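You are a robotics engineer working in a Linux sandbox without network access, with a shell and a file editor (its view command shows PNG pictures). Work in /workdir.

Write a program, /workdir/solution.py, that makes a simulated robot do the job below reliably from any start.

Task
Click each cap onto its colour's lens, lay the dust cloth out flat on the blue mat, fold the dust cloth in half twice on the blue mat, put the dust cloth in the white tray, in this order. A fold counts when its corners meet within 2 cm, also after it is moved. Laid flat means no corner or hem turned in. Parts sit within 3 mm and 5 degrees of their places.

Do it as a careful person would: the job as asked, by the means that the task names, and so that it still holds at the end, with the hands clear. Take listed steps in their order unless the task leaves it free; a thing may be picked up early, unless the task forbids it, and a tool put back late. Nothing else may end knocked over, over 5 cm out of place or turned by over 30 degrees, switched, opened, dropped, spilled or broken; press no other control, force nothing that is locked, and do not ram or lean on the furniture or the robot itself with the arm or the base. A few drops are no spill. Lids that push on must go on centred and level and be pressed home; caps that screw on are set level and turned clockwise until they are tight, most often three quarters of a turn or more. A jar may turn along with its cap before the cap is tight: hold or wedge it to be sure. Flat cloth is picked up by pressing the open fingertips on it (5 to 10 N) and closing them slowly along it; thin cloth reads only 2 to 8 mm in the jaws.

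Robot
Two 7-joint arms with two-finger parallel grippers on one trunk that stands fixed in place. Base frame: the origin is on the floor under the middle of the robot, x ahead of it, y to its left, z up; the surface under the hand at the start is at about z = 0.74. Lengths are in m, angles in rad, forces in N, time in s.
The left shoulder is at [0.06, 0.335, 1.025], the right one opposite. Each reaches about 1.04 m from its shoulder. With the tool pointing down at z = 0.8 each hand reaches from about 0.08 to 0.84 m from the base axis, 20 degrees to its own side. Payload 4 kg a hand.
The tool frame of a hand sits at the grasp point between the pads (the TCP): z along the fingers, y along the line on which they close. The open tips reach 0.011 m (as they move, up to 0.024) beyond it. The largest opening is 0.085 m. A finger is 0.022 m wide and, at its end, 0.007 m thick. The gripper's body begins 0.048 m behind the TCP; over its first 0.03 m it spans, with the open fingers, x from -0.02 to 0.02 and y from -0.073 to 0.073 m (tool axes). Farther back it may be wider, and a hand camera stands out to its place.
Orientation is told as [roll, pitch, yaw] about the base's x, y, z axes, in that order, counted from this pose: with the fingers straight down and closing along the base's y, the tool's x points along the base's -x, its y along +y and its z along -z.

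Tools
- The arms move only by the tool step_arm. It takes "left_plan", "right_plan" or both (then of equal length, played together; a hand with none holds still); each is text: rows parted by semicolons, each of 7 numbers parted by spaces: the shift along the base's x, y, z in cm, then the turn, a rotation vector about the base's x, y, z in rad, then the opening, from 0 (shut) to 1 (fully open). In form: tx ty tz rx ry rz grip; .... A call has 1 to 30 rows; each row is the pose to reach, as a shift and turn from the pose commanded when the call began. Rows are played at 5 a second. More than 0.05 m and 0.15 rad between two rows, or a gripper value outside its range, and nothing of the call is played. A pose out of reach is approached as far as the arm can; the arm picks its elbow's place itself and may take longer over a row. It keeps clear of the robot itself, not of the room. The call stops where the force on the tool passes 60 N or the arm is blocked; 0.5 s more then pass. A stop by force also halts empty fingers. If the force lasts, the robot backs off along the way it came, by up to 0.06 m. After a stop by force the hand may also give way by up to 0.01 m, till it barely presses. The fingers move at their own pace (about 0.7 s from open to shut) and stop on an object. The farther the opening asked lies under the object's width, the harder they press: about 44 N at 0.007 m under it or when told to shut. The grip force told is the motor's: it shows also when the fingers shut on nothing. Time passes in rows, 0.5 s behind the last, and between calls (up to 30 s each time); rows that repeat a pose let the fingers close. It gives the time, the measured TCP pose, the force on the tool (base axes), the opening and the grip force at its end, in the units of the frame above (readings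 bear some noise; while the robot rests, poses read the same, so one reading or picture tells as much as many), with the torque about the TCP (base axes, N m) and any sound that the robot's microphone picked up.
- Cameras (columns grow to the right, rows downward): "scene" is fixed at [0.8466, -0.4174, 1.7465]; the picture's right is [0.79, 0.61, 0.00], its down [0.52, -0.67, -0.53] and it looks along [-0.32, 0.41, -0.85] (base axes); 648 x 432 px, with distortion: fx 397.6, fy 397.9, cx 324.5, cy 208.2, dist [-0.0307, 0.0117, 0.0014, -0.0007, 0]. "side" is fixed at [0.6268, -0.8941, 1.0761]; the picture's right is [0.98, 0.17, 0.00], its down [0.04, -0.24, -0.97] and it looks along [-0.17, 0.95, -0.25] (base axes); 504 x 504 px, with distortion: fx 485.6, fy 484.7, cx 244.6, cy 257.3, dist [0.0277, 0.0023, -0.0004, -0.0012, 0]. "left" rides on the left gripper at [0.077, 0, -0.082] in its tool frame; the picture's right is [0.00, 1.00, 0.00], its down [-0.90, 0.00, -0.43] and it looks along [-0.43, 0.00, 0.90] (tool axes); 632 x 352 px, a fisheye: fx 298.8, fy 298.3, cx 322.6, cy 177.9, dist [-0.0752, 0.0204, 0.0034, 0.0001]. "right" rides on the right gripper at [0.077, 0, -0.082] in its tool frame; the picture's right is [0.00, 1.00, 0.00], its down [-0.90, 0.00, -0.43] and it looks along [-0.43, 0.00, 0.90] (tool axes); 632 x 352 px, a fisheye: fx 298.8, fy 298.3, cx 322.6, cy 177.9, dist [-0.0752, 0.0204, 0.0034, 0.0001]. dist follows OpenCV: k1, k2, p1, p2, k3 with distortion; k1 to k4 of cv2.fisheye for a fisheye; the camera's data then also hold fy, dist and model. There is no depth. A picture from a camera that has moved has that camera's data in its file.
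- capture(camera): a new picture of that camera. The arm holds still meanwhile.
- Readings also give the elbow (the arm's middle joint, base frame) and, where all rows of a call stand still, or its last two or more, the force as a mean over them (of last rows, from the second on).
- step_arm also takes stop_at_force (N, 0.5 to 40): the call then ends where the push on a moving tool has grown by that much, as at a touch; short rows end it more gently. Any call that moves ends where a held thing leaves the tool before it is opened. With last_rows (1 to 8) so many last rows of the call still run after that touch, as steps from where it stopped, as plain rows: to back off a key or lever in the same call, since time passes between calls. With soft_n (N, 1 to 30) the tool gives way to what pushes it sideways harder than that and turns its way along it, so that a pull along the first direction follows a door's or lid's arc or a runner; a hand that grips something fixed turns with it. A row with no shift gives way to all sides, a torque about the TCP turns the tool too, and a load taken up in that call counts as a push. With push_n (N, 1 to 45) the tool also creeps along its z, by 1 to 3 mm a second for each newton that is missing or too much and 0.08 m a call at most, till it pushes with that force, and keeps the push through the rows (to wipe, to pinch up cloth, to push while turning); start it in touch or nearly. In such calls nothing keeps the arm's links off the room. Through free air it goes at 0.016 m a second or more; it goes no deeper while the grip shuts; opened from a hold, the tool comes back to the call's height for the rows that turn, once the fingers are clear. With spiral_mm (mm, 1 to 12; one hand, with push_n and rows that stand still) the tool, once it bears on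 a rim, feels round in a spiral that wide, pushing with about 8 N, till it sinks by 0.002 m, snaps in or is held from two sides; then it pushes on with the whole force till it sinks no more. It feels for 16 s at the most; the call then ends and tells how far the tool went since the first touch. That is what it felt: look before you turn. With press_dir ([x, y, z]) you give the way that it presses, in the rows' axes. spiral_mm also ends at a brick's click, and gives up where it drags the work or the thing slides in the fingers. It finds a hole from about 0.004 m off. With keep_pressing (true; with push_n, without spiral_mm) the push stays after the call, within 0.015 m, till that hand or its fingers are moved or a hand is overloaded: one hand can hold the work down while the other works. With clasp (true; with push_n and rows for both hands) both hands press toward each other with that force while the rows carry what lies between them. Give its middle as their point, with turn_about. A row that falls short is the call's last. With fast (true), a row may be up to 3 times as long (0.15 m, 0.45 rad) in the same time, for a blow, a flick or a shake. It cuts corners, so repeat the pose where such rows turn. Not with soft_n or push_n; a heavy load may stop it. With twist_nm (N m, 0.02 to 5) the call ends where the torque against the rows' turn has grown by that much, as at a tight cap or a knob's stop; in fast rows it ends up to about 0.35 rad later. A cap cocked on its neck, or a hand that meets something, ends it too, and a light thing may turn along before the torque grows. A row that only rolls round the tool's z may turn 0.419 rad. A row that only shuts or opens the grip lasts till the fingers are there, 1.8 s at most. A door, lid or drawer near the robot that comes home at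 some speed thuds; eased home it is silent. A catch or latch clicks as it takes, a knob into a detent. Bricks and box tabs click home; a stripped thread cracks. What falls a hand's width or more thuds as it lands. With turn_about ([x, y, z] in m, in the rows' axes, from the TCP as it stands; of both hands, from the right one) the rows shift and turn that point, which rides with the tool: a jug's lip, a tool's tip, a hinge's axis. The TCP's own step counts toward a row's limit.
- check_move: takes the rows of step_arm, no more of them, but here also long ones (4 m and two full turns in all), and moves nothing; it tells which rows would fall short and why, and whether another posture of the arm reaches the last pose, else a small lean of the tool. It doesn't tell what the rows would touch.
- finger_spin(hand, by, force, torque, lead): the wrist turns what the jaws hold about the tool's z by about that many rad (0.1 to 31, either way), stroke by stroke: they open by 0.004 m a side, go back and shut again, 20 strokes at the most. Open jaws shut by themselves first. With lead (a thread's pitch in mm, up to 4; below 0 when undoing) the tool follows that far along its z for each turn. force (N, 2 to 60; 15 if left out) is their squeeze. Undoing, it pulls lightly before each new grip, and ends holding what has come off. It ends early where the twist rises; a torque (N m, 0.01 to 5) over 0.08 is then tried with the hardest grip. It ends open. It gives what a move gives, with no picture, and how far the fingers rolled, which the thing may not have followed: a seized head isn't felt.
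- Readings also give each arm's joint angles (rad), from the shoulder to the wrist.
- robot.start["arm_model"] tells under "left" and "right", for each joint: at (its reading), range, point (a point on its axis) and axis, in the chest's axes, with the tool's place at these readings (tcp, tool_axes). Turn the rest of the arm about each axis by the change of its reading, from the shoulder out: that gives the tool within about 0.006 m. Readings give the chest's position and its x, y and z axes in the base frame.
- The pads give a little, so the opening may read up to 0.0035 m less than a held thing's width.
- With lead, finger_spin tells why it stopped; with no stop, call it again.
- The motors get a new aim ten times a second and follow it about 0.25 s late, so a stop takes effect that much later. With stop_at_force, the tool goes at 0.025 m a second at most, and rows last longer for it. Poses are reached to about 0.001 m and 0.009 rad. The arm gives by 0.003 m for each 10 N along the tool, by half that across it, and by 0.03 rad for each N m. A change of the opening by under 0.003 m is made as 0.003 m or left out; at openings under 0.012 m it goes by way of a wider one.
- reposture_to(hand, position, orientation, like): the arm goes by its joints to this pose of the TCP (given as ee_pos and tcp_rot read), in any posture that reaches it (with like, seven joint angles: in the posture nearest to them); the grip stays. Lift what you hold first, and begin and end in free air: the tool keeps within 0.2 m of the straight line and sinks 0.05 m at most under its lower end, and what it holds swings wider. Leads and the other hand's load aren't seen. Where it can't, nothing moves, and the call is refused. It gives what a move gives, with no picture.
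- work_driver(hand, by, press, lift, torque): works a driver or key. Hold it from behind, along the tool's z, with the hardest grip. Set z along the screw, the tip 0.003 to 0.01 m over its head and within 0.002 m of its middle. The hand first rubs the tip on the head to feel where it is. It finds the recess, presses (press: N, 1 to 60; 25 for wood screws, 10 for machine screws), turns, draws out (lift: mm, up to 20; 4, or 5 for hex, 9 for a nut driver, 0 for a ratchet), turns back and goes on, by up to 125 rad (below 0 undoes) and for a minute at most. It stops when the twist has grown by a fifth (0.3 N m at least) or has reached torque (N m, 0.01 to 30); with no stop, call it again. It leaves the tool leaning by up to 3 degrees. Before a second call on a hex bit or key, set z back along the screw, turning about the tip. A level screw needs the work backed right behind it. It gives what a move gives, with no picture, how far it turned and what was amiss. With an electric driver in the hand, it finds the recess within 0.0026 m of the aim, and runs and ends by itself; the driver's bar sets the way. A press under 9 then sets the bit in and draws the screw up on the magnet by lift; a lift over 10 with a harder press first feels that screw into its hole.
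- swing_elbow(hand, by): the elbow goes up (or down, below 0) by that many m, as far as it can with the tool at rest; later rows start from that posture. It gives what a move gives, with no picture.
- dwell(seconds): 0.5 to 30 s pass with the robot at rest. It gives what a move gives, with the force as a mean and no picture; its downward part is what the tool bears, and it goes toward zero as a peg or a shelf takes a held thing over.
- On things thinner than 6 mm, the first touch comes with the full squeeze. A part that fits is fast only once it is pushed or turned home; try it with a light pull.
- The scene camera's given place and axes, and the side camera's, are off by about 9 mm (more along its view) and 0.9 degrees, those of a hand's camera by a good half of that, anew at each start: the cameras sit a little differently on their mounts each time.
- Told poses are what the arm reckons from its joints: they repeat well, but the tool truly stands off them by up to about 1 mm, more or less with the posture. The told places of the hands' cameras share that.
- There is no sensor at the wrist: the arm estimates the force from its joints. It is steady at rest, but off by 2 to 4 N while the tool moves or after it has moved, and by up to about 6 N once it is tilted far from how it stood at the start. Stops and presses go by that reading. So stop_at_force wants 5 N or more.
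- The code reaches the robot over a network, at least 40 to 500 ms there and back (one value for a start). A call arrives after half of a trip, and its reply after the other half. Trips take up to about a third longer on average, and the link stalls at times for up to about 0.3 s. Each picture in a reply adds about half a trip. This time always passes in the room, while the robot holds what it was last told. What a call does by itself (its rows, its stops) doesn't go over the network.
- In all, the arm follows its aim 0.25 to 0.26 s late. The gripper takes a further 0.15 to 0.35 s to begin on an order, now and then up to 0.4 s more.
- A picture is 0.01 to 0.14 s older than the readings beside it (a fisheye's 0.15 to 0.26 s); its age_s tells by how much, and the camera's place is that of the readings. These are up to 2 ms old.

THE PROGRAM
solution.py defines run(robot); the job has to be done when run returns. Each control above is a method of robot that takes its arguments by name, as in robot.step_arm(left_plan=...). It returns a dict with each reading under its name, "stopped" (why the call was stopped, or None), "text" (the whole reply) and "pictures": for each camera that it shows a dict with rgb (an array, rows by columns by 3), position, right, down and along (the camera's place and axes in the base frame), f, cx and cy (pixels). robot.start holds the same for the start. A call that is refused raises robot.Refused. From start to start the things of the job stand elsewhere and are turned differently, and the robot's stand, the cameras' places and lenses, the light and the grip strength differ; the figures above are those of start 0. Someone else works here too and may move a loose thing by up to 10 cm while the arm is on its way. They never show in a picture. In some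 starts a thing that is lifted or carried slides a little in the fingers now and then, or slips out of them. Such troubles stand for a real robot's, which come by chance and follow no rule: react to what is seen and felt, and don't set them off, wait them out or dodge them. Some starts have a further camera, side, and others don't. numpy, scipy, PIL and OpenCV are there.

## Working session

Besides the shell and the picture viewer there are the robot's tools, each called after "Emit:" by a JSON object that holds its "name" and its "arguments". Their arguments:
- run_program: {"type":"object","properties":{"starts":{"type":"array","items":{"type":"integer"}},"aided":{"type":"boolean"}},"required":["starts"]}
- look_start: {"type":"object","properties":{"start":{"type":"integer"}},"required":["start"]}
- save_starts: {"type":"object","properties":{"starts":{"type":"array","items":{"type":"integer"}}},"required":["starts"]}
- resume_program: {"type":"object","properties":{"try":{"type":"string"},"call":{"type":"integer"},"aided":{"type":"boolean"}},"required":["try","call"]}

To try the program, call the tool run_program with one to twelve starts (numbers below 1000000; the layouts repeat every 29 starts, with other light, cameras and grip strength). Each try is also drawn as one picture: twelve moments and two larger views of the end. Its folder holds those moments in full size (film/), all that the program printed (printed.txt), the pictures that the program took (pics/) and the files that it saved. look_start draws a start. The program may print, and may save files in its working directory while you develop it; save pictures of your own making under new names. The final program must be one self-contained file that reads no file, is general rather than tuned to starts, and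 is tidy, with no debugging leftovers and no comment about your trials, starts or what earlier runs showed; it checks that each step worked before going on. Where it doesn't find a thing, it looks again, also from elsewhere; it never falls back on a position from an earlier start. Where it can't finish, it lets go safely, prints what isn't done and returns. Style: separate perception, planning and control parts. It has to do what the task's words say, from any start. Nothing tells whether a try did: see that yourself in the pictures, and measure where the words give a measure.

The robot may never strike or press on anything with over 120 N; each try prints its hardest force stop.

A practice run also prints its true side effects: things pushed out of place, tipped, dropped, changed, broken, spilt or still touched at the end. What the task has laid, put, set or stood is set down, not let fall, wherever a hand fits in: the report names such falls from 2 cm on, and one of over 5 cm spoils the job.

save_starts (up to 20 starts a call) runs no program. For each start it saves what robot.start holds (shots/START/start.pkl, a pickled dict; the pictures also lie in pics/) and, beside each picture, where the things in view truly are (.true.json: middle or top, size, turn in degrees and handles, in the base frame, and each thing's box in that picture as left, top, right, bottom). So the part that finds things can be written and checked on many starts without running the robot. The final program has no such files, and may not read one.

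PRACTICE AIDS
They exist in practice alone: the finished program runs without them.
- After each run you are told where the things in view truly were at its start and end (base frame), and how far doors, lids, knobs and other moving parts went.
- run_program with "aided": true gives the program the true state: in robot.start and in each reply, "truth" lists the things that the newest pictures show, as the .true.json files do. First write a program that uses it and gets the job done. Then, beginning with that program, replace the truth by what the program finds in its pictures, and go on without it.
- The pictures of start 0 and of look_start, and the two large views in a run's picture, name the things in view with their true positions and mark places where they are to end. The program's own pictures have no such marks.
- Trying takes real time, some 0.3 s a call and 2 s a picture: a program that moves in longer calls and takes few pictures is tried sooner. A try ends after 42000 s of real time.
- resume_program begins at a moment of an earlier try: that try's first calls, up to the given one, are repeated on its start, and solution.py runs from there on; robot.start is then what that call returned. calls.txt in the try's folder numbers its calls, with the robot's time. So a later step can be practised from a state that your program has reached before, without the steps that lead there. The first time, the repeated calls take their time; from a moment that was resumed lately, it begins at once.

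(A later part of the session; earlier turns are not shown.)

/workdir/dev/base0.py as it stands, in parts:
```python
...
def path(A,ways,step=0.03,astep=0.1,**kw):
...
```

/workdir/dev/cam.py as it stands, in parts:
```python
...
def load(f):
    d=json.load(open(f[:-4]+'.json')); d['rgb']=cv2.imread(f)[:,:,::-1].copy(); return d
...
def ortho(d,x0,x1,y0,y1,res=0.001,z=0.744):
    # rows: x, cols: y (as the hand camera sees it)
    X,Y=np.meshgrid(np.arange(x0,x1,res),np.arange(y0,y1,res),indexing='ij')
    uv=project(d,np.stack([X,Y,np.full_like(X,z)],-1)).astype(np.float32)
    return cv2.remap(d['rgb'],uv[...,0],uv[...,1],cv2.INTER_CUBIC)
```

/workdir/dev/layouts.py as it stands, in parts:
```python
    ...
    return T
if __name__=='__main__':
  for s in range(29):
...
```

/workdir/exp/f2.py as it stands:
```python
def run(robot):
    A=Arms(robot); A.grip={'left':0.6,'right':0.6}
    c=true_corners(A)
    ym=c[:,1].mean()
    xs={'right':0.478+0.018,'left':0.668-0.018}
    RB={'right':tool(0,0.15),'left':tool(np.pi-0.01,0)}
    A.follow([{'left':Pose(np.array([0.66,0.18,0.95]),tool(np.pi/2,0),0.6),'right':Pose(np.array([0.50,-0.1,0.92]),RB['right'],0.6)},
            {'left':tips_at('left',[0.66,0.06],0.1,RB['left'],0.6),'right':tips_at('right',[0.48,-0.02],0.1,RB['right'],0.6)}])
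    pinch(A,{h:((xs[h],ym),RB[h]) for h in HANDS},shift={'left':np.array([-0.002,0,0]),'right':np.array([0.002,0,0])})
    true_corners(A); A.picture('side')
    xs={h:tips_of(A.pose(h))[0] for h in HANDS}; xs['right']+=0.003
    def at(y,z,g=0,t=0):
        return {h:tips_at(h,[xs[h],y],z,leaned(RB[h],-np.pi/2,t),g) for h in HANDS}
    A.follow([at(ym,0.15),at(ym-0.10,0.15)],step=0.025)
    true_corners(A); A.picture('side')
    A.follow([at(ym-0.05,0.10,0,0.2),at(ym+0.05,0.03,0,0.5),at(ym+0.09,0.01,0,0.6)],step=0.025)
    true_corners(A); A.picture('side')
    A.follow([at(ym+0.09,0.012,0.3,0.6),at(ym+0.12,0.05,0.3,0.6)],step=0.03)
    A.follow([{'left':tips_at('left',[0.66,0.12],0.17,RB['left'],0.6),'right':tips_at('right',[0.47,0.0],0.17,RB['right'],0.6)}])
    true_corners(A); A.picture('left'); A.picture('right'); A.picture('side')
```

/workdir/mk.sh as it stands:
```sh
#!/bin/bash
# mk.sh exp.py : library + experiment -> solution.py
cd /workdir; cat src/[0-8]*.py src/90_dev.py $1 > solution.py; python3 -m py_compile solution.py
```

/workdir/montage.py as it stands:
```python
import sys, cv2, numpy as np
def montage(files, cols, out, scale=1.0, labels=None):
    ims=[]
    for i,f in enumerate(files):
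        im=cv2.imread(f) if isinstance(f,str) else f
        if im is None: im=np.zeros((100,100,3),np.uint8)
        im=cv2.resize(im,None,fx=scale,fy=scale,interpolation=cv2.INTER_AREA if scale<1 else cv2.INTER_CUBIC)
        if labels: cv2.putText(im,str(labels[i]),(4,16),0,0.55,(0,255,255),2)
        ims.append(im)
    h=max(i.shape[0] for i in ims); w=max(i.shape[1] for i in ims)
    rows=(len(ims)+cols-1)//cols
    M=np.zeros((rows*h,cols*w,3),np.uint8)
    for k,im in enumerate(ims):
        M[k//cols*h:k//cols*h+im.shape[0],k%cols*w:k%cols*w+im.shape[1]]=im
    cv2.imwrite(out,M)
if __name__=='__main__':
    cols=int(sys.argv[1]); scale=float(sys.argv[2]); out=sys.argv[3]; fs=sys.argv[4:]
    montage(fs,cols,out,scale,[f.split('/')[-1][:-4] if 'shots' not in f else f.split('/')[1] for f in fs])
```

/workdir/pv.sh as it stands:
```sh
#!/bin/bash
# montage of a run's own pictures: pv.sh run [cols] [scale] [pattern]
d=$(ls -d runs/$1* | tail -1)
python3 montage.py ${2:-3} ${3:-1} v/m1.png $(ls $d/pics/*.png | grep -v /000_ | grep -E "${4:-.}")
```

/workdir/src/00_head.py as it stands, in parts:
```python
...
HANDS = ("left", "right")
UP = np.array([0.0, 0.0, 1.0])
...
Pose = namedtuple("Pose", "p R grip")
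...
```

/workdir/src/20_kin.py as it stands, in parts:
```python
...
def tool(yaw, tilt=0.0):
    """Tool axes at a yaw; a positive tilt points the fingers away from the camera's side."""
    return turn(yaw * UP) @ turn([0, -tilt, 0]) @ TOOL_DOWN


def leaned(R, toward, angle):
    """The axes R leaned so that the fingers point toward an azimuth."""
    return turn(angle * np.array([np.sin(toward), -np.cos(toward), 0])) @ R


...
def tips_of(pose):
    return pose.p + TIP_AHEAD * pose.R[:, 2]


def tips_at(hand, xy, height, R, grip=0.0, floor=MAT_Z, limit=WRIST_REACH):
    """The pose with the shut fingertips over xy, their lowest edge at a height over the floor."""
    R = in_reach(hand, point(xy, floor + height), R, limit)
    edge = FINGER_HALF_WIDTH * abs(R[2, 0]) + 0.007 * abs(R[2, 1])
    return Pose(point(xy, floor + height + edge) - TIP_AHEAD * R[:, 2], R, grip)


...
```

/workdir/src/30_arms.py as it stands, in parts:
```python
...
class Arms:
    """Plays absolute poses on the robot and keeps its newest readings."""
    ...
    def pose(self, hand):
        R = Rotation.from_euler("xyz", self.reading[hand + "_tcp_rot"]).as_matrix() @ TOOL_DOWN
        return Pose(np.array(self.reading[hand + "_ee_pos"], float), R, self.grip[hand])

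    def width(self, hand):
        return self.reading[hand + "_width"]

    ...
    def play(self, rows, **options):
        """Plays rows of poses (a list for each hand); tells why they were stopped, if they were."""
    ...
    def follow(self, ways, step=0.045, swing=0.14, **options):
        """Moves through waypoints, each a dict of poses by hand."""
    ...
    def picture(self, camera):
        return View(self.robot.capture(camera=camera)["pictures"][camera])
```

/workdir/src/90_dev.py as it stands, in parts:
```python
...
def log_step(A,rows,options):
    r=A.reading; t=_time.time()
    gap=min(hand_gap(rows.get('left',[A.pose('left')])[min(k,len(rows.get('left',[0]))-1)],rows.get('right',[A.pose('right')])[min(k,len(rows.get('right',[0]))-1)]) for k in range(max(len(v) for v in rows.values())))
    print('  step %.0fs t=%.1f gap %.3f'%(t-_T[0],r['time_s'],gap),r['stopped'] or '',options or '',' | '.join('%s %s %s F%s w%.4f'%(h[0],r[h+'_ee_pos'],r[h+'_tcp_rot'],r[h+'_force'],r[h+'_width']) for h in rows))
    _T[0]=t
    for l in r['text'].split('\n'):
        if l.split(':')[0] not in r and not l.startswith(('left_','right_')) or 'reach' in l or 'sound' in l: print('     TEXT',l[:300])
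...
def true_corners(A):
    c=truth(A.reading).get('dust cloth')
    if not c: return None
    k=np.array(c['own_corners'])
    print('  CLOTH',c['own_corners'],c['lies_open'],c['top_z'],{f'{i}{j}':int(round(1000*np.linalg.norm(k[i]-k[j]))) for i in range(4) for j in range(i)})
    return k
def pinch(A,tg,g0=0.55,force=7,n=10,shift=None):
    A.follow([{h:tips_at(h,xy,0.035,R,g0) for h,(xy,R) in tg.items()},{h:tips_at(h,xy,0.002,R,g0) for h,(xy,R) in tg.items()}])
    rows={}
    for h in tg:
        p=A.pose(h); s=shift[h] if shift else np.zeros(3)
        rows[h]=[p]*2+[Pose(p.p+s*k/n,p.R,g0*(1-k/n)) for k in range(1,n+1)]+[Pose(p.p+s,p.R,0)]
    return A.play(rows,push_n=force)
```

```bash
cd /workdir; cat > exp/p2.py <<'E'
def run(robot):
    A=Arms(robot); A.grip={'left':0.6,'right':0.6}
    c=true_corners(A)
    ym=c[:,1].mean()
    R=tool(0.0,0)
    A.follow([{'left':tips_at('left',[0.64,ym],0.06,R,0.6),'right':Pose(np.array([0.45,-0.25,0.95]),tool(0),0.6)}])
    for force,g0,n in ((10,0.55,1),(16,0.55,4),(28,0.55,4),(3,0.55,4)):
        a=true_corners(A)
        pinch(A,{'left':((0.64,ym),R)},g0=g0,force=force,n=n)
        b=true_corners(A)
        print('RESULT',force,g0,n,'top',np.round(1000*(b-a)[[0,1],1]),'bottom',np.round(1000*(b-a)[[3,2],1]),A.width('left'))
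        p=A.pose('left')
        A.play({'left':[Pose(p.p,p.R,g0)]*2},push_n=force)
        A.follow([{'left':tips_at('left',[0.64,ym],0.035,R,g0)}])
    true_corners(A); A.picture('left')
E
./mk.sh exp/p2.py
```

```text
(no output)
```

Emit:
{"name": "resume_program", "arguments": {"try": "012_start0", "call": 44, "aided": true}}

```text
start 0: the program ran to its end; ended at 136 s after 18 calls; force stops 0; side effects: none; picture: runs/017_start0/film.png
truly, at the start (base frame, m): purple lens cap middle [0.678, -0.304, 0.746], turned -99.0 degrees; red lens cap middle [0.549, -0.31, 0.746], turned -93.0 degrees; yellow lens cap middle [0.474, -0.306, 0.746], turned -72.0 degrees; green lens cap middle [0.754, -0.298, 0.746], turned -80.0 degrees; blue lens cap middle [0.472, -0.378, 0.746], turned 99.0 degrees; dust cloth middle [0.632, 0.123, 0.751], its own corners [[0.472, -0.053, 0.743], [0.631, -0.012, 0.743], [0.796, 0.29, 0.761], [0.654, 0.249, 0.743]], 39% lying open; blue mat top [0.675, 0.09, 0.742], turned -90.0 degrees; white tray top [0.618, 0.49, 0.744], turned -83.0 degrees; chamber cover middle [0.58, -0.47, 0.757], turned -90.0 degrees; scrap tray middle [0.72, -0.47, 0.751], turned -90.0 degrees
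truly, at the end (base frame, m): purple lens cap middle [0.678, -0.304, 0.746], turned -99.0 degrees; red lens cap middle [0.549, -0.31, 0.746], turned -93.0 degrees; yellow lens cap middle [0.474, -0.306, 0.746], turned -72.0 degrees; green lens cap middle [0.754, -0.298, 0.746], turned -80.0 degrees; blue lens cap middle [0.472, -0.378, 0.746], turned 99.0 degrees; dust cloth middle [0.593, 0.021, 0.746], its own corners [[0.708, -0.089, 0.743], [0.693, 0.143, 0.743], [0.68, 0.163, 0.743], [0.691, -0.118, 0.743]], 49% lying open; blue mat top [0.675, 0.09, 0.742], turned -90.0 degrees; white tray top [0.618, 0.49, 0.744], turned -83.0 degrees; chamber cover middle [0.58, -0.47, 0.757], turned -90.0 degrees; scrap tray middle [0.72, -0.47, 0.751], turned -90.0 degrees
119, 0.743]] 0.5 0.763 {'10': 241, '20': 267, '21': 30, '30': 18, '31': 254, '32': 280}
RESULT 16 0.55 4 top [ 10. -18.] bottom [  7. -10.] 0.0029
  step 13s t=114.2 gap 0.203  {'push_n': 16} l [0.6425, 0.0168, 0.7633] [0.004, -0.012, 0.005] F[-1.8, -0.4, 14.8] w0.0481
  step 4s t=115.4 gap 0.197 stopped in row 1 (left hand): the held thing left the tool; the commanded pose is now the measured one  l [0.6383, 0.0212, 0.7913] [-0.003, 0.012, -0.002] F[0.2, -1.3, 1.3] w0.0460
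  CLOTH [[0.683, -0.113, 0.743], [0.685, 0.145, 0.743], [0.669, 0.171, 0.743], [0.67, -0.126, 0.743]] 0.51 0.761 {'10': 258, '20': 284, '21': 31, '30': 18, '31': 271, '32': 297}
  step 3s t=116.7 gap 0.197   l [0.6396, 0.0188, 0.7682] [0.0, -0.003, -0.002] F[-0.4, -0.5, 0.7] w0.0460
  step 57s t=124.7 gap 0.204  {'push_n': 28} l [0.6456, 0.0166, 0.7675] [-0.007, -0.025, 0.003] F[-1.5, 0.9, 29.1] w0.0052
  CLOTH [[0.698, -0.097, 0.743], [0.71, 0.119, 0.743], [0.699, 0.142, 0.743], [0.684, -0.112, 0.743]] 0.47 0.768 {'10': 216, '20': 239, '21': 25, '30': 21, '31': 232, '32': 254}
RESULT 28 0.55 4 top [ 16. -26.] bottom [ 14. -29.] 0.0052
  step 15s t=126.9 gap 0.205  {'push_n': 28} l [0.6429, 0.0173, 0.7536] [-0.009, -0.012, 0.005] F[1.3, -1.3, 16.2] w0.0525
  step 6s t=128.1 gap 0.197 stopped in row 2 (left hand): the held thing left the tool; the commanded pose is now the measured one  l [0.6373, 0.0209, 0.7902] [0.012, 0.011, -0.001] F[-0.2, -0.6, 0.5] w0.0463
  CLOTH [[0.693, -0.099, 0.743], [0.7, 0.139, 0.743], [0.687, 0.159, 0.743], [0.68, -0.116, 0.743]] 0.48 0.774 {'10': 238, '20': 258, '21': 24, '30': 21, '31': 256, '32': 275}
  step 3s t=129.5 gap 0.197   l [0.6392, 0.019, 0.7675] [0.0, 0.002, -0.002] F[-0.2, -1.3, -0.2] w0.0460
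  step 18s t=133.1 gap 0.204  {'push_n': 3} l [0.6403, 0.0189, 0.7678] [-0.002, -0.005, 0.004] F[-0.8, -1.7, 3.3] w0.0036
  CLOTH [[0.719, -0.06, 0.743], [0.707, 0.112, 0.743], [0.698, 0.136, 0.743], [0.704, -0.092, 0.743]] 0.46 0.785 {'10': 172, '20': 197, '21': 26, '30': 35, '31': 204, '32': 228}
RESULT 3 0.55 4 top [ 39. -27.] bottom [ 24. -23.] 0.0036
  step 12s t=134.8 gap 0.204  {'push_n': 3} l [0.6398, 0.0191, 0.7659] [0.002, -0.005, 0.004] F[-0.6, -1.4, 1.0] w0.0473
  step 3s t=135.8 gap 0.197   l [0.6399, 0.0189, 0.8012] [-0.005, 0.002, -0.005] F[0.1, -1.8, 2.1] w0.0473
  CLOTH [[0.708, -0.089, 0.743], [0.693, 0.143, 0.743], [0.68, 0.163, 0.743], [0.691, -0.118, 0.743]] 0.49 0.781 {'10': 232, '20': 254, '21': 24, '30': 34, '31': 261, '32': 281}
```

```bash
cd /workdir; grep -E "RESULT|CLOTH|push_n" runs/017_start0/printed.txt | cut -c1-220 | head -12; ./pv.sh 017 2 1
```

```text
  CLOTH [[0.668, -0.132, 0.744], [0.671, 0.164, 0.744], [0.665, 0.17, 0.743], [0.667, -0.126, 0.743]] 0.54 0.758 {'10': 296, '20': 302, '21': 9, '30': 6, '31': 290, '32': 296}
  CLOTH [[0.668, -0.132, 0.744], [0.671, 0.164, 0.744], [0.665, 0.17, 0.743], [0.667, -0.126, 0.743]] 0.54 0.758 {'10': 296, '20': 302, '21': 9, '30': 6, '31': 290, '32': 296}
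  step 37s t=98.7 gap 0.203  {'push_n': 10} l [0.641, 0.0157, 0.7676] [-0.005, -0.014, -0.003] F[-2.4, -1.2, 10.2] w0.0023
  CLOTH [[0.682, -0.108, 0.743], [0.682, 0.138, 0.743], [0.672, 0.161, 0.743], [0.672, -0.118, 0.743]] 0.51 0.762 {'10': 246, '20': 269, '21': 25, '30': 14, '31': 256, '32': 279}
RESULT 10 0.55 1 top [ 24. -26.] bottom [ 8. -9.] 0.0023
  step 10s t=100.6 gap 0.202  {'push_n': 10} l [0.6409, 0.0158, 0.7647] [-0.005, -0.005, -0.004] F[-0.8, -1.0, 8.2] w0.0476
  CLOTH [[0.679, -0.116, 0.743], [0.678, 0.153, 0.743], [0.666, 0.171, 0.743], [0.668, -0.126, 0.743]] 0.52 0.759 {'10': 269, '20': 287, '21': 22, '30': 15, '31': 279, '32': 297}
  step 58s t=111.7 gap 0.204  {'push_n': 16} l [0.6434, 0.0154, 0.7673] [-0.003, -0.012, 0.0] F[-0.7, -0.9, 17.0] w0.0029
  CLOTH [[0.686, -0.106, 0.743], [0.689, 0.135, 0.743], [0.675, 0.161, 0.743], [0.674, -0.119, 0.743]] 0.5 0.763 {'10': 241, '20': 267, '21': 30, '30': 18, '31': 254, '32': 280}
RESULT 16 0.55 4 top [ 10. -18.] bottom [  7. -10.] 0.0029
  step 13s t=114.2 gap 0.203  {'push_n': 16} l [0.6425, 0.0168, 0.7633] [0.004, -0.012, 0.005] F[-1.8, -0.4, 14.8] w0.0481
  CLOTH [[0.683, -0.113, 0.743], [0.685, 0.145, 0.743], [0.669, 0.171, 0.743], [0.67, -0.126, 0.743]] 0.51 0.761 {'10': 258, '20': 284, '21': 31, '30': 18, '31': 271, '32': 297}
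```

View /workdir/v/m1.png

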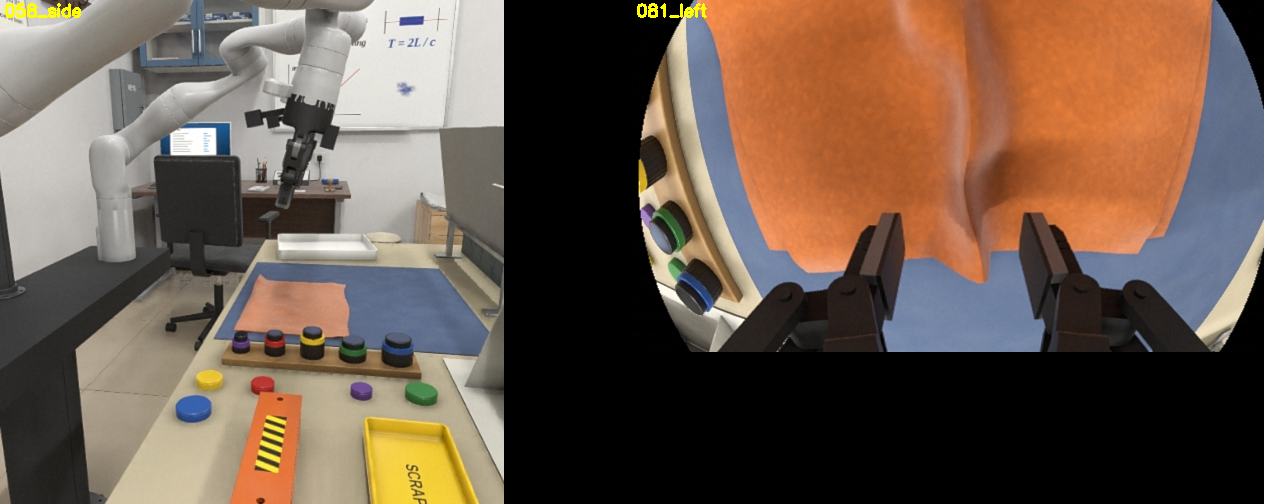

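```bash
cd /workdir; sed -i "s/for h in HANDS},shift=/for h in HANDS},force=26,n=4,shift=/" exp/f2.py; ./mk.sh exp/f2.py; grep -n "force=26" solution.py | cut -c1-100
```

```text
217:    pinch(A,{h:((xs[h],ym),RB[h]) for h in HANDS},force=26,n=4,shift={'left':np.array([-0.002,0,
```

Emit:
{"name": "resume_program", "arguments": {"try": "012_start0", "call": 44, "aided": true}}

```text
start 0: the program ran to its end; ended at 117 s after 13 calls; force stops 0; side effects: none; picture: runs/018_start0/film.png
truly, at the start (base frame, m): purple lens cap middle [0.678, -0.304, 0.746], turned -99.0 degrees; red lens cap middle [0.549, -0.31, 0.746], turned -93.0 degrees; yellow lens cap middle [0.474, -0.306, 0.746], turned -72.0 degrees; green lens cap middle [0.754, -0.298, 0.746], turned -80.0 degrees; blue lens cap middle [0.472, -0.378, 0.746], turned 99.0 degrees; dust cloth middle [0.632, 0.123, 0.751], its own corners [[0.472, -0.053, 0.743], [0.631, -0.012, 0.743], [0.796, 0.29, 0.761], [0.654, 0.249, 0.743]], 39% lying open; blue mat top [0.675, 0.09, 0.742], turned -90.0 degrees; white tray top [0.618, 0.49, 0.744], turned -83.0 degrees; chamber cover middle [0.58, -0.47, 0.757], turned -90.0 degrees; scrap tray middle [0.72, -0.47, 0.751], turned -90.0 degrees
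truly, at the end (base frame, m): purple lens cap middle [0.678, -0.304, 0.746], turned -99.0 degrees; red lens cap middle [0.549, -0.31, 0.746], turned -93.0 degrees; yellow lens cap middle [0.474, -0.306, 0.746], turned -72.0 degrees; green lens cap middle [0.754, -0.298, 0.746], turned -80.0 degrees; blue lens cap middle [0.472, -0.378, 0.746], turned 99.0 degrees; dust cloth middle [0.552, 0.038, 0.754], its own corners [[0.672, -0.016, 0.743], [0.638, -0.004, 0.758], [0.574, 0.1, 0.743], [0.553, -0.098, 0.743]], 33% lying open; blue mat top [0.675, 0.09, 0.742], turned -90.0 degrees; white tray top [0.618, 0.49, 0.744], turned -83.0 degrees; white tray middle [0.618, 0.49, 0.755], turned -83.0 degrees
  CLOTH [[0.668, -0.132, 0.744], [0.671, 0.164, 0.744], [0.665, 0.17, 0.743], [0.667, -0.126, 0.743]] 0.54 0.758 {'10': 296, '20': 302, '21': 9, '30': 6, '31': 290, '32': 296}
  step 6s t=92.8 gap 0.093   l [0.6599, 0.0595, 0.866] [0.004, 0.0, 3.131] F[-0.8, 0.3, 1.7] w0.0512 | r [0.4769, -0.0202, 0.8672] [-0.004, -0.152, 0.002] F[0.3, -1.1, -0.7] w0.0515
  step 3s t=94.2 gap 0.043   l [0.6495, 0.0187, 0.7678] [0.0, 0.004, 3.128] F[0.0, -1.5, 1.0] w0.0463 | r [0.4916, 0.0193, 0.7699] [-0.002, -0.152, 0.0] F[0.5, 0.1, 1.5] w0.0463
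  step 60s t=102.4 gap 0.039  {'push_n': 26} l [0.6534, 0.0173, 0.7679] [0.004, 0.021, 3.135] F[-1.1, 0.9, 26.3] w0.0047 | r [0.5016, 0.0247, 0.7686] [0.017, -0.167, -0.003] F[0.2, 0.7, 26.3] w0.0036
  CLOTH [[0.672, -0.112, 0.744], [0.687, 0.138, 0.745], [0.681, 0.144, 0.743], [0.668, -0.112, 0.743]] 0.45 0.763 {'10': 250, '20': 256, '21': 9, '30': 4, '31': 251, '32': 256}
  step 27s t=106.3 gap 0.023   l [0.646, -0.076, 0.8966] [0.054, 0.07, 3.126] F[-0.8, -0.4, 0.9] w0.0023 | r [0.5001, -0.0854, 0.8992] [-0.017, -0.138, 0.002] F[0.5, -1.0, 1.7] w0.0023
  CLOTH [[0.67, -0.084, 0.749], [0.647, -0.064, 0.743], [0.548, 0.049, 0.743], [0.614, -0.108, 0.743]] 0.22 0.896 {'10': 31, '20': 181, '21': 150, '30': 61, '31': 55, '32': 170}
  step 30s t=110.7 gap 0.027   l [0.6545, 0.1202, 0.7763] [0.602, 0.007, 3.138] F[1.1, -0.5, 1.6] w0.0023 | r [0.5039, 0.119, 0.7776] [-0.54, -0.173, 0.117] F[-1.7, 0.9, 0.5] w0.0023
  CLOTH [[0.671, -0.016, 0.743], [0.638, -0.003, 0.758], [0.574, 0.1, 0.743], [0.553, -0.098, 0.743]] 0.31 0.796 {'10': 39, '20': 151, '21': 122, '30': 144, '31': 128, '32': 199}
  step 12s t=112.7 gap 0.043   l [0.6539, 0.1529, 0.8155] [0.604, 0.007, 3.131] F[0.0, -1.3, 2.2] w0.0252 | r [0.5021, 0.1492, 0.8184] [-0.483, -0.22, 0.145] F[-1.9, 1.2, 0.7] w0.0255
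  step 2s t=115.5 gap 0.062   l [0.6595, 0.1213, 0.9344] [-0.002, -0.007, 3.137] F[-0.2, -1.7, 1.5] w0.0512 | r [0.4668, 0.0025, 0.9373] [0.005, -0.154, 0.0] F[-0.9, 2.1, 0.5] w0.0515
  CLOTH [[0.672, -0.016, 0.743], [0.638, -0.004, 0.758], [0.574, 0.1, 0.743], [0.553, -0.098, 0.743]] 0.33 0.785 {'10': 39, '20': 152, '21': 123, '30': 145, '31': 128, '32': 199}
```

```bash
cd /workdir; cat > exp/p3.py <<'E'
def run(robot):
    A=Arms(robot); A.grip={'left':0.6,'right':0.6}
    c=true_corners(A)
    ym=c[:,1].mean()
    R=tool(np.pi-0.01,0)
    A.follow([{'left':Pose(np.array([0.66,0.18,0.95]),tool(np.pi/2,0),0.6),'right':Pose(np.array([0.45,-0.25,0.95]),tool(0),0.6)},{'left':tips_at('left',[0.65,ym],0.06,R,0.6)}])
    pinch(A,{'left':((0.652,ym),R)},g0=0.7,force=20,n=5)
    true_corners(A); A.picture('left'); print(A.reading['left_grip_force'])
    p=A.pose('left')
    for dz in (0.015,0.03,0.06,0.12):
        A.follow([{'left':Pose(p.p+dz*UP,p.R,0)}],step=0.01)
        true_corners(A); A.picture('left'); print(A.reading['left_grip_force'])
    A.picture('side')
E
./mk.sh exp/p3.py
```

```text
(no output)
```

Emit:
{"name": "resume_program", "arguments": {"try": "012_start0", "call": 44, "aided": true}}

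```text
start 0: the program ran to its end; ended at 108 s after 13 calls; force stops 0; side effects: lc cloth is still touched; picture: runs/019_start0/film.png
truly, at the start (base frame, m): purple lens cap middle [0.678, -0.304, 0.746], turned -99.0 degrees; red lens cap middle [0.549, -0.31, 0.746], turned -93.0 degrees; yellow lens cap middle [0.474, -0.306, 0.746], turned -72.0 degrees; green lens cap middle [0.754, -0.298, 0.746], turned -80.0 degrees; blue lens cap middle [0.472, -0.378, 0.746], turned 99.0 degrees; dust cloth middle [0.632, 0.123, 0.751], its own corners [[0.472, -0.053, 0.743], [0.631, -0.012, 0.743], [0.796, 0.29, 0.761], [0.654, 0.249, 0.743]], 39% lying open; blue mat top [0.675, 0.09, 0.742], turned -90.0 degrees; white tray top [0.618, 0.49, 0.744], turned -83.0 degrees; chamber cover middle [0.58, -0.47, 0.757], turned -90.0 degrees; scrap tray middle [0.72, -0.47, 0.751], turned -90.0 degrees
truly, at the end (base frame, m): purple lens cap middle [0.678, -0.304, 0.746], turned -99.0 degrees; red lens cap middle [0.549, -0.31, 0.746], turned -93.0 degrees; yellow lens cap middle [0.474, -0.306, 0.746], turned -72.0 degrees; green lens cap middle [0.754, -0.298, 0.746], turned -80.0 degrees; blue lens cap middle [0.472, -0.378, 0.746], turned 99.0 degrees; dust cloth middle [0.615, 0.018, 0.801], its own corners [[0.683, 0.039, 0.752], [0.65, 0.072, 0.778], [0.673, 0.059, 0.743], [0.68, 0.05, 0.745]], 17% lying open; blue mat top [0.675, 0.09, 0.742], turned -90.0 degrees; white tray top [0.618, 0.49, 0.744], turned -83.0 degrees; chamber cover middle [0.58, -0.47, 0.757], turned -90.0 degrees; scrap tray middle [0.72, -0.47, 0.751], turned -90.0 degrees
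  CLOTH [[0.668, -0.132, 0.744], [0.671, 0.164, 0.744], [0.665, 0.17, 0.743], [0.667, -0.126, 0.743]] 0.54 0.758 {'10': 296, '20': 302, '21': 9, '30': 6, '31': 290, '32': 296}
  step 5s t=92.8 gap 0.144   l [0.65, 0.0185, 0.8258] [0.002, 0.0, 3.127] F[-0.1, 0.2, 1.1] w0.0515 | r [0.45, -0.2498, 0.9499] [-0.004, -0.005, 0.0] F[0.3, -0.3, 1.6] w0.0515
  step 3s t=94.5 gap 0.227   l [0.6517, 0.0193, 0.7678] [0.002, 0.0, 3.135] F[-0.3, -0.6, -0.3] w0.0593
  step 29s t=99.7 gap 0.228  {'push_n': 20} l [0.6571, 0.0188, 0.7681] [0.003, 0.021, 3.135] F[0.2, 0.6, 19.5] w0.0036
  CLOTH [[0.699, -0.099, 0.744], [0.678, 0.128, 0.745], [0.691, 0.138, 0.743], [0.695, -0.095, 0.743]] 0.46 0.768 {'10': 228, '20': 237, '21': 17, '30': 6, '31': 224, '32': 233}
43.8
  step 12s t=101.3 gap 0.228   l [0.6523, 0.0196, 0.7686] [0.002, 0.005, 3.135] F[0.3, -1.1, 3.2] w0.0036
  CLOTH [[0.699, -0.097, 0.744], [0.676, 0.126, 0.745], [0.69, 0.136, 0.743], [0.694, -0.094, 0.743]] 0.46 0.766 {'10': 224, '20': 233, '21': 17, '30': 6, '31': 221, '32': 230}
43.7
  step 15s t=103.1 gap 0.229   l [0.6565, 0.0181, 0.797] [0.001, 0.014, 3.134] F[-1.2, -0.5, -0.5] w0.0036
  CLOTH [[0.704, -0.09, 0.744], [0.691, 0.107, 0.745], [0.697, 0.125, 0.743], [0.699, -0.087, 0.743]] 0.44 0.792 {'10': 197, '20': 215, '21': 19, '30': 6, '31': 194, '32': 212}
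43.8
  step 14s t=105.1 gap 0.234   l [0.657, 0.0191, 0.8285] [0.003, 0.026, 3.135] F[-1.3, -0.4, 0.4] w0.0036
  CLOTH [[0.712, -0.056, 0.744], [0.688, 0.076, 0.745], [0.706, 0.098, 0.743], [0.708, -0.054, 0.743]] 0.37 0.824 {'10': 134, '20': 154, '21': 28, '30': 5, '31': 132, '32': 152}
43.6
  step 15s t=107.5 gap 0.226   l [0.6571, 0.0186, 0.8878] [0.004, 0.014, 3.135] F[-1.0, -1.0, -0.6] w0.0036
  CLOTH [[0.687, 0.034, 0.751], [0.646, 0.064, 0.775], [0.673, 0.058, 0.743], [0.68, 0.05, 0.745]] 0.17 0.883 {'10': 56, '20': 29, '21': 42, '30': 18, '31': 47, '32': 11}
44.3
```

```bash
cd /workdir; python3 - <<'E'
import glob,cv2
from montage import montage
fs=sorted(glob.glob('runs/019_start0/pics/*_left.png'))[-5:]
montage([cv2.imread(f)[130:352,170:470] for f in fs],3,'v/m1.png',1.4,[f[-12:-4] for f in fs])
E
```

```text
(no output)
```

View /workdir/v/m1.png

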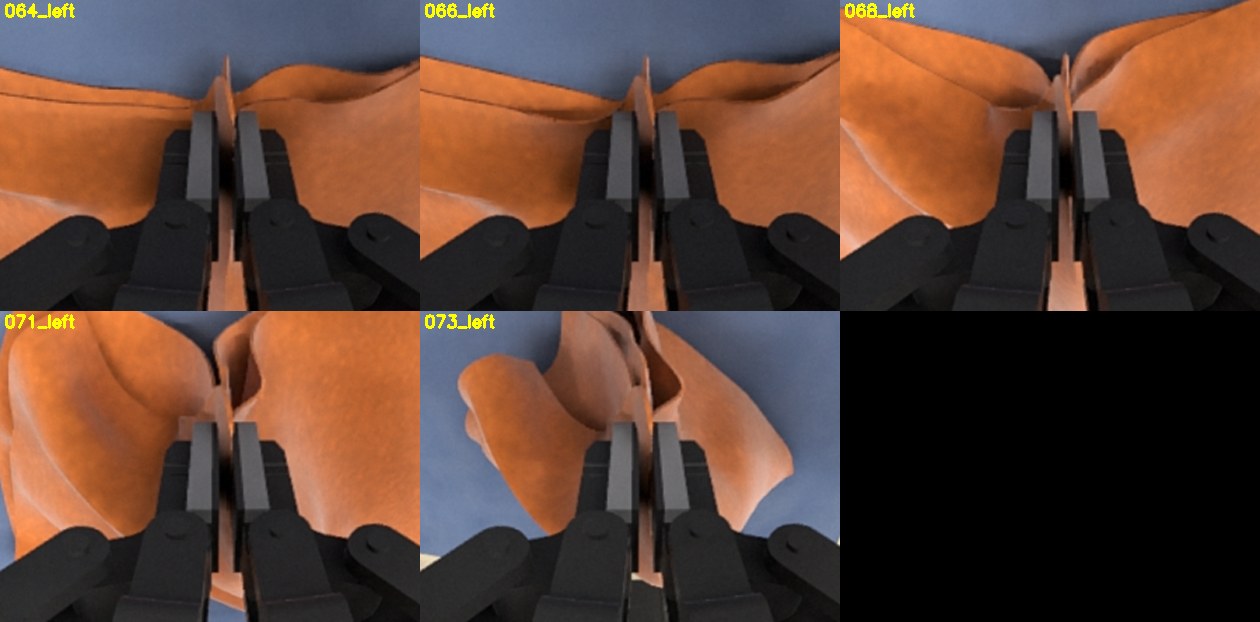

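```bash
cd /workdir; python3 - <<'E'
s=open('src/90_dev.py').read()
s=s.replace("F%s w%.4f'%(h[0],r[h+'_ee_pos'],r[h+'_tcp_rot'],r[h+'_force'],r[h+'_width'])","F%s w%.4f g%.0f'%(h[0],r[h+'_ee_pos'],r[h+'_tcp_rot'],r[h+'_force'],r[h+'_width'],r[h+'_grip_force'])")
open('src/90_dev.py','w').write(s)
s=open('exp/f2.py').read()
s=s.replace("force=26,n=4,shift={'left':np.array([-0.002,0,0]),'right':np.array([0.002,0,0])})","force=20,n=5,g0=0.7)\n    A.follow([{h:Pose(A.pose(h).p+0.025*UP,A.pose(h).R,0) for h in HANDS}],step=0.0125)")
s=s.replace("true_corners(A); A.picture('side')\n    xs=","true_corners(A); A.picture('left')\n    xs=")
s=s.replace("at(ym,0.15),at(ym-0.10,0.15)","at(ym,0.14),at(ym-0.10,0.14)")
open('exp/f2.py','w').write(s)
E
./mk.sh exp/f2.py
```

```text
(no output)
```

Emit:
{"name": "resume_program", "arguments": {"try": "012_start0", "call": 44, "aided": true}}

```text
start 0: the program ran to its end; ended at 119 s after 14 calls; force stops 0; side effects: none; picture: runs/020_start0/film.png
truly, at the start (base frame, m): purple lens cap middle [0.678, -0.304, 0.746], turned -99.0 degrees; red lens cap middle [0.549, -0.31, 0.746], turned -93.0 degrees; yellow lens cap middle [0.474, -0.306, 0.746], turned -72.0 degrees; green lens cap middle [0.754, -0.298, 0.746], turned -80.0 degrees; blue lens cap middle [0.472, -0.378, 0.746], turned 99.0 degrees; dust cloth middle [0.632, 0.123, 0.751], its own corners [[0.472, -0.053, 0.743], [0.631, -0.012, 0.743], [0.796, 0.29, 0.761], [0.654, 0.249, 0.743]], 39% lying open; blue mat top [0.675, 0.09, 0.742], turned -90.0 degrees; white tray top [0.618, 0.49, 0.744], turned -83.0 degrees; chamber cover middle [0.58, -0.47, 0.757], turned -90.0 degrees; scrap tray middle [0.72, -0.47, 0.751],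 turned -90.0 degrees
truly, at the end (base frame, m): purple lens cap middle [0.678, -0.304, 0.746], turned -99.0 degrees; red lens cap middle [0.549, -0.31, 0.746], turned -93.0 degrees; yellow lens cap middle [0.474, -0.306, 0.746], turned -72.0 degrees; green lens cap middle [0.754, -0.298, 0.746], turned -80.0 degrees; blue lens cap middle [0.472, -0.378, 0.746], turned 99.0 degrees; dust cloth middle [0.578, 0.054, 0.749], its own corners [[0.68, -0.014, 0.743], [0.677, 0.025, 0.743], [0.663, -0.017, 0.743], [0.673, -0.021, 0.743]], 26% lying open; blue mat top [0.675, 0.09, 0.742], turned -90.0 degrees; white tray top [0.618, 0.49, 0.744], turned -83.0 degrees; white tray middle [0.618, 0.49, 0.755], turned -83.0 degrees
  CLOTH [[0.668, -0.132, 0.744], [0.671, 0.164, 0.744], [0.665, 0.17, 0.743], [0.667, -0.126, 0.743]] 0.54 0.758 {'10': 296, '20': 302, '21': 9, '30': 6, '31': 290, '32': 296}
  step 5s t=92.9 gap 0.093   l [0.6593, 0.0599, 0.8649] [0.004, 0.0, 3.129] F[-0.6, -0.2, 0.6] w0.0512 g0 | r [0.4768, -0.0202, 0.867] [0.0, -0.154, 0.002] F[0.9, -1.0, -1.1] w0.0515 g0
  step 3s t=94.5 gap 0.043   l [0.6502, 0.019, 0.7686] [0.003, 0.0, 3.128] F[0.9, -1.7, 1.4] w0.0593 g0 | r [0.4923, 0.0187, 0.7693] [-0.004, -0.149, 0.002] F[-0.7, 0.1, 1.5] w0.0595 g0
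  step 76s t=104.3 gap 0.043  {'push_n': 20} l [0.655, 0.0183, 0.7682] [0.003, 0.02, 3.134] F[-2.3, 1.6, 19.7] w0.0044 g44 | r [0.4972, 0.0224, 0.7689] [0.003, -0.159, -0.002] F[2.6, 0.9, 20.9] w0.0044 g9
  step 16s t=106.2 gap 0.042   l [0.6505, 0.0194, 0.776] [0.0, 0.004, 3.133] F[-1.6, -0.9, 0.3] w0.0039 g44 | r [0.4941, 0.0191, 0.7802] [-0.003, -0.152, -0.002] F[0.9, -0.9, 1.4] w0.0021 g44
  CLOTH [[0.677, -0.104, 0.744], [0.67, 0.129, 0.744], [0.665, 0.142, 0.743], [0.674, -0.105, 0.743]] 0.44 0.775 {'10': 233, '20': 246, '21': 14, '30': 3, '31': 234, '32': 247}
  step 28s t=109.5 gap 0.029   l [0.6482, -0.08, 0.9077] [0.051, 0.073, 3.131] F[-0.8, -1.2, 1.0] w0.0039 g44 | r [0.497, -0.0811, 0.9074] [0.0, -0.148, -0.003] F[-1.5, -0.9, 0.2] w0.0021 g44
  CLOTH [[0.669, -0.071, 0.762], [0.668, -0.067, 0.771], [0.664, -0.067, 0.754], [0.664, -0.068, 0.753]] 0.11 0.906 {'10': 10, '20': 10, '21': 17, '30': 11, '31': 18, '32': 1}
  step 30s t=113.0 gap 0.032   l [0.6504, 0.1222, 0.7764] [0.6, 0.007, 3.133] F[-0.3, -0.9, 2.1] w0.0039 g44 | r [0.4957, 0.1215, 0.7774] [-0.546, -0.164, 0.119] F[0.2, 1.7, 2.6] w0.0021 g44
  CLOTH [[0.678, -0.011, 0.743], [0.676, 0.029, 0.743], [0.663, -0.014, 0.743], [0.673, -0.017, 0.743]] 0.24 0.791 {'10': 40, '20': 15, '21': 45, '30': 8, '31': 46, '32': 10}
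  step 14s t=114.8 gap 0.046   l [0.6512, 0.1536, 0.8153] [0.6, 0.007, 3.135] F[0.8, -1.0, 1.3] w0.0252 g0 | r [0.4946, 0.1492, 0.8187] [-0.485, -0.218, 0.138] F[0.4, -0.2, -2.0] w0.0252 g0
  step 2s t=117.6 gap 0.065   l [0.6607, 0.1207, 0.9359] [0.0, -0.002, 3.137] F[-0.5, -0.3, 0.5] w0.0512 g0 | r [0.4668, 0.0005, 0.9366] [-0.002, -0.15, 0.005] F[-0.9, 0.5, 0.3] w0.0512 g0
  CLOTH [[0.68, -0.014, 0.743], [0.677, 0.025, 0.743], [0.663, -0.017, 0.743], [0.673, -0.021, 0.743]] 0.26 0.774 {'10': 39, '20': 17, '21': 44, '30': 10, '31': 46, '32': 11}
```

```bash
cd /workdir; ls runs/020_start0/pics | grep png; python3 - <<'E'
import glob,cv2
from montage import montage
fs=sorted(glob.glob('runs/020_start0/pics/*.png'))[-6:]
ims=[]
for f in fs:
    im=cv2.imread(f)
    ims.append(cv2.resize(im[180:350,190:420],None,fx=2,fy=2,interpolation=cv2.INTER_CUBIC) if 'side' in f else im[:340,86:546])
montage(ims,3,'v/m1.png',0.9,[f.split('/')[-1] for f in fs])
E
```

```text
058_side.png
065_left.png
067_side.png
070_side.png
074_left.png
075_right.png
076_side.png
```

View /workdir/v/m1.png

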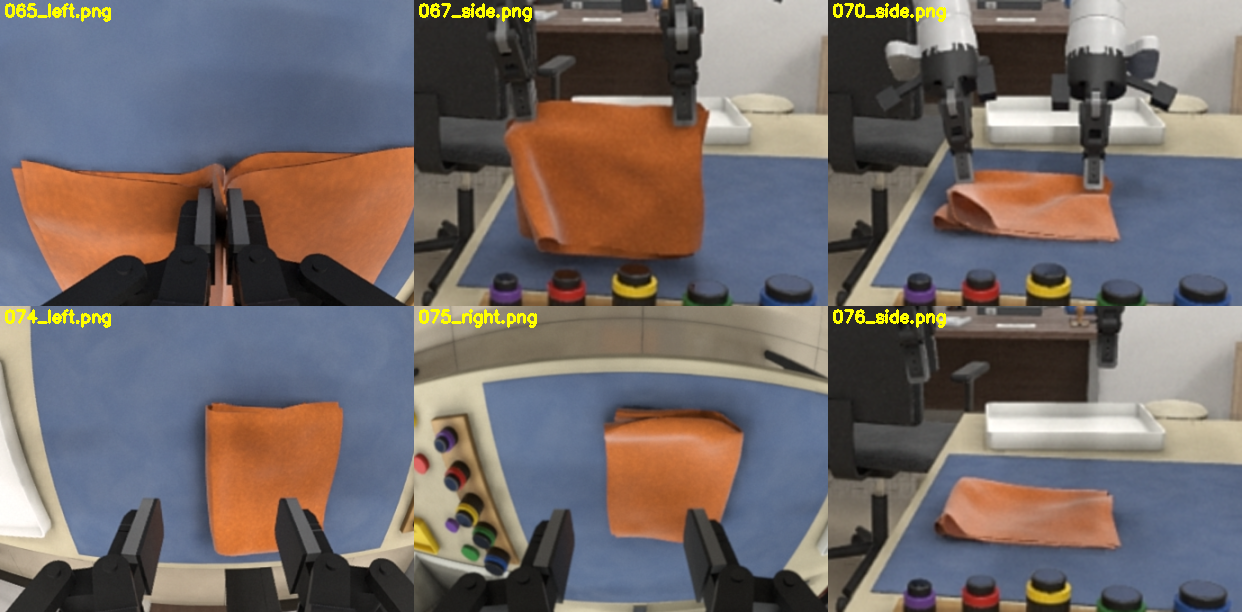

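```bash
cd /workdir; cat > dev/orth.py <<'E'
import sys; sys.path.insert(0,'/workdir/dev'); sys.path.insert(0,'/workdir')
from cam import *; from montage import montage
def grid(f,x0,x1,y0,y1,res=0.001,z=0.745):
    d=load(f); im=ortho(d,x0,x1,y0,y1,res,z)[:,:,::-1].copy()
    for x in np.arange(np.ceil(x0/0.05)*0.05,x1,0.05):
        r=int(round((x-x0)/res)); im[r,::4]=(255,255,255); cv2.putText(im,'%.2f'%x,(0,r-2),0,0.35,(255,255,255),1)
    for y in np.arange(np.ceil(y0/0.05)*0.05,y1,0.05):
        c=int(round((y-y0)/res)); 
        if c<im.shape[1]: im[::4,c]=(255,255,255); cv2.putText(im,'%.2f'%y,(c+1,im.shape[0]-3),0,0.35,(255,255,255),1)
    return im
if __name__=='__main__':
    b=[float(a) for a in sys.argv[1:6]]
    montage([grid(f,*b) for f in sys.argv[6:]],min(3,len(sys.argv)-6),'/workdir/v/m1.png')
E
python3 dev/orth.py 0.44 0.72 -0.17 0.21 0.001 runs/012_start0/pics/057_left.png runs/012_start0/pics/058_right.png
```

```text
(no output)
```

View /workdir/v/m1.png

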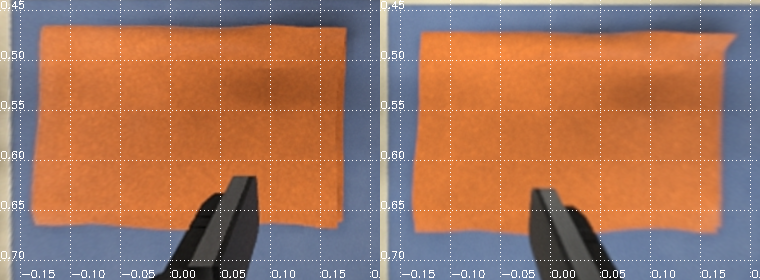

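```bash
cd /workdir; cat > exp/f2.py <<'E'
def run(robot):
    A=Arms(robot); A.grip={'left':0.6,'right':0.6}
    c=true_corners(A)
    ym=0.02
    xs={'right':0.481,'left':0.668-0.016}
    RB={'right':tool(0,0.0),'left':tool(np.pi-0.01,0)}
    A.follow([{'left':Pose(np.array([0.66,0.18,0.95]),tool(np.pi/2,0),0.6),'right':Pose(np.array([0.50,-0.1,0.92]),RB['right'],0.6)},
            {'left':tips_at('left',[0.66,0.06],0.1,RB['left'],0.6),'right':tips_at('right',[0.48,-0.02],0.1,RB['right'],0.6)}])
    pinch(A,{h:((xs[h],ym),RB[h]) for h in HANDS},force=20,n=4,g0=0.6)
    A.follow([{h:Pose(A.pose(h).p+0.025*UP,A.pose(h).R,0) for h in HANDS}],step=0.0125)
    true_corners(A); A.picture('left'); A.picture('right')
    xs={h:tips_of(A.pose(h))[0] for h in HANDS}; xs['right']+=0.002
    RB['right']=tool(0,0.15)
    def at(y,z,g=0,t=0):
        return {h:tips_at(h,[xs[h],y],z,leaned(RB[h],-np.pi/2,t),g) for h in HANDS}
    A.follow([at(ym,0.10),at(ym-0.03,0.15),at(-0.13,0.15)],step=0.03)
    true_corners(A); A.picture('side')
    A.follow([at(-0.10,0.135),at(-0.01,0.10,0,0.2),at(0.09,0.03,0,0.5),at(0.13,0.01,0,0.6)],step=0.035)
    true_corners(A); A.picture('side')
    A.follow([at(0.13,0.012,0.3,0.6),at(0.16,0.05,0.3,0.6)],step=0.03)
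    A.follow([{'left':tips_at('left',[0.66,0.12],0.17,RB['left'],0.6),'right':tips_at('right',[0.47,0.0],0.17,RB['right'],0.6)}])
    true_corners(A); A.picture('left'); A.picture('right'); A.picture('side')
E
./mk.sh exp/f2.py; cat > dev/last.py <<'E'
import glob,cv2,sys
sys.path.insert(0,'/workdir')
from montage import montage
d=sorted(glob.glob('/workdir/runs/'+sys.argv[1]+'*'))[-1]
fs=sorted(glob.glob(d+'/pics/*.png'))[-int(sys.argv[2]):]
ims=[]
for f in fs:
    im=cv2.imread(f)
    ims.append(cv2.resize(im[150:350,170:440],None,fx=1.7,fy=1.7,interpolation=cv2.INTER_CUBIC) if 'side' in f else im[:340,86:546] if 'scene' not in f else cv2.resize(im,None,fx=0.71,fy=0.71))
montage(ims,int(sys.argv[3]) if len(sys.argv)>3 else 3,'/workdir/v/m1.png',float(sys.argv[4]) if len(sys.argv)>4 else 0.8,[f.split('/')[-1][:-4] for f in fs])
E
```

```text
(no output)
```

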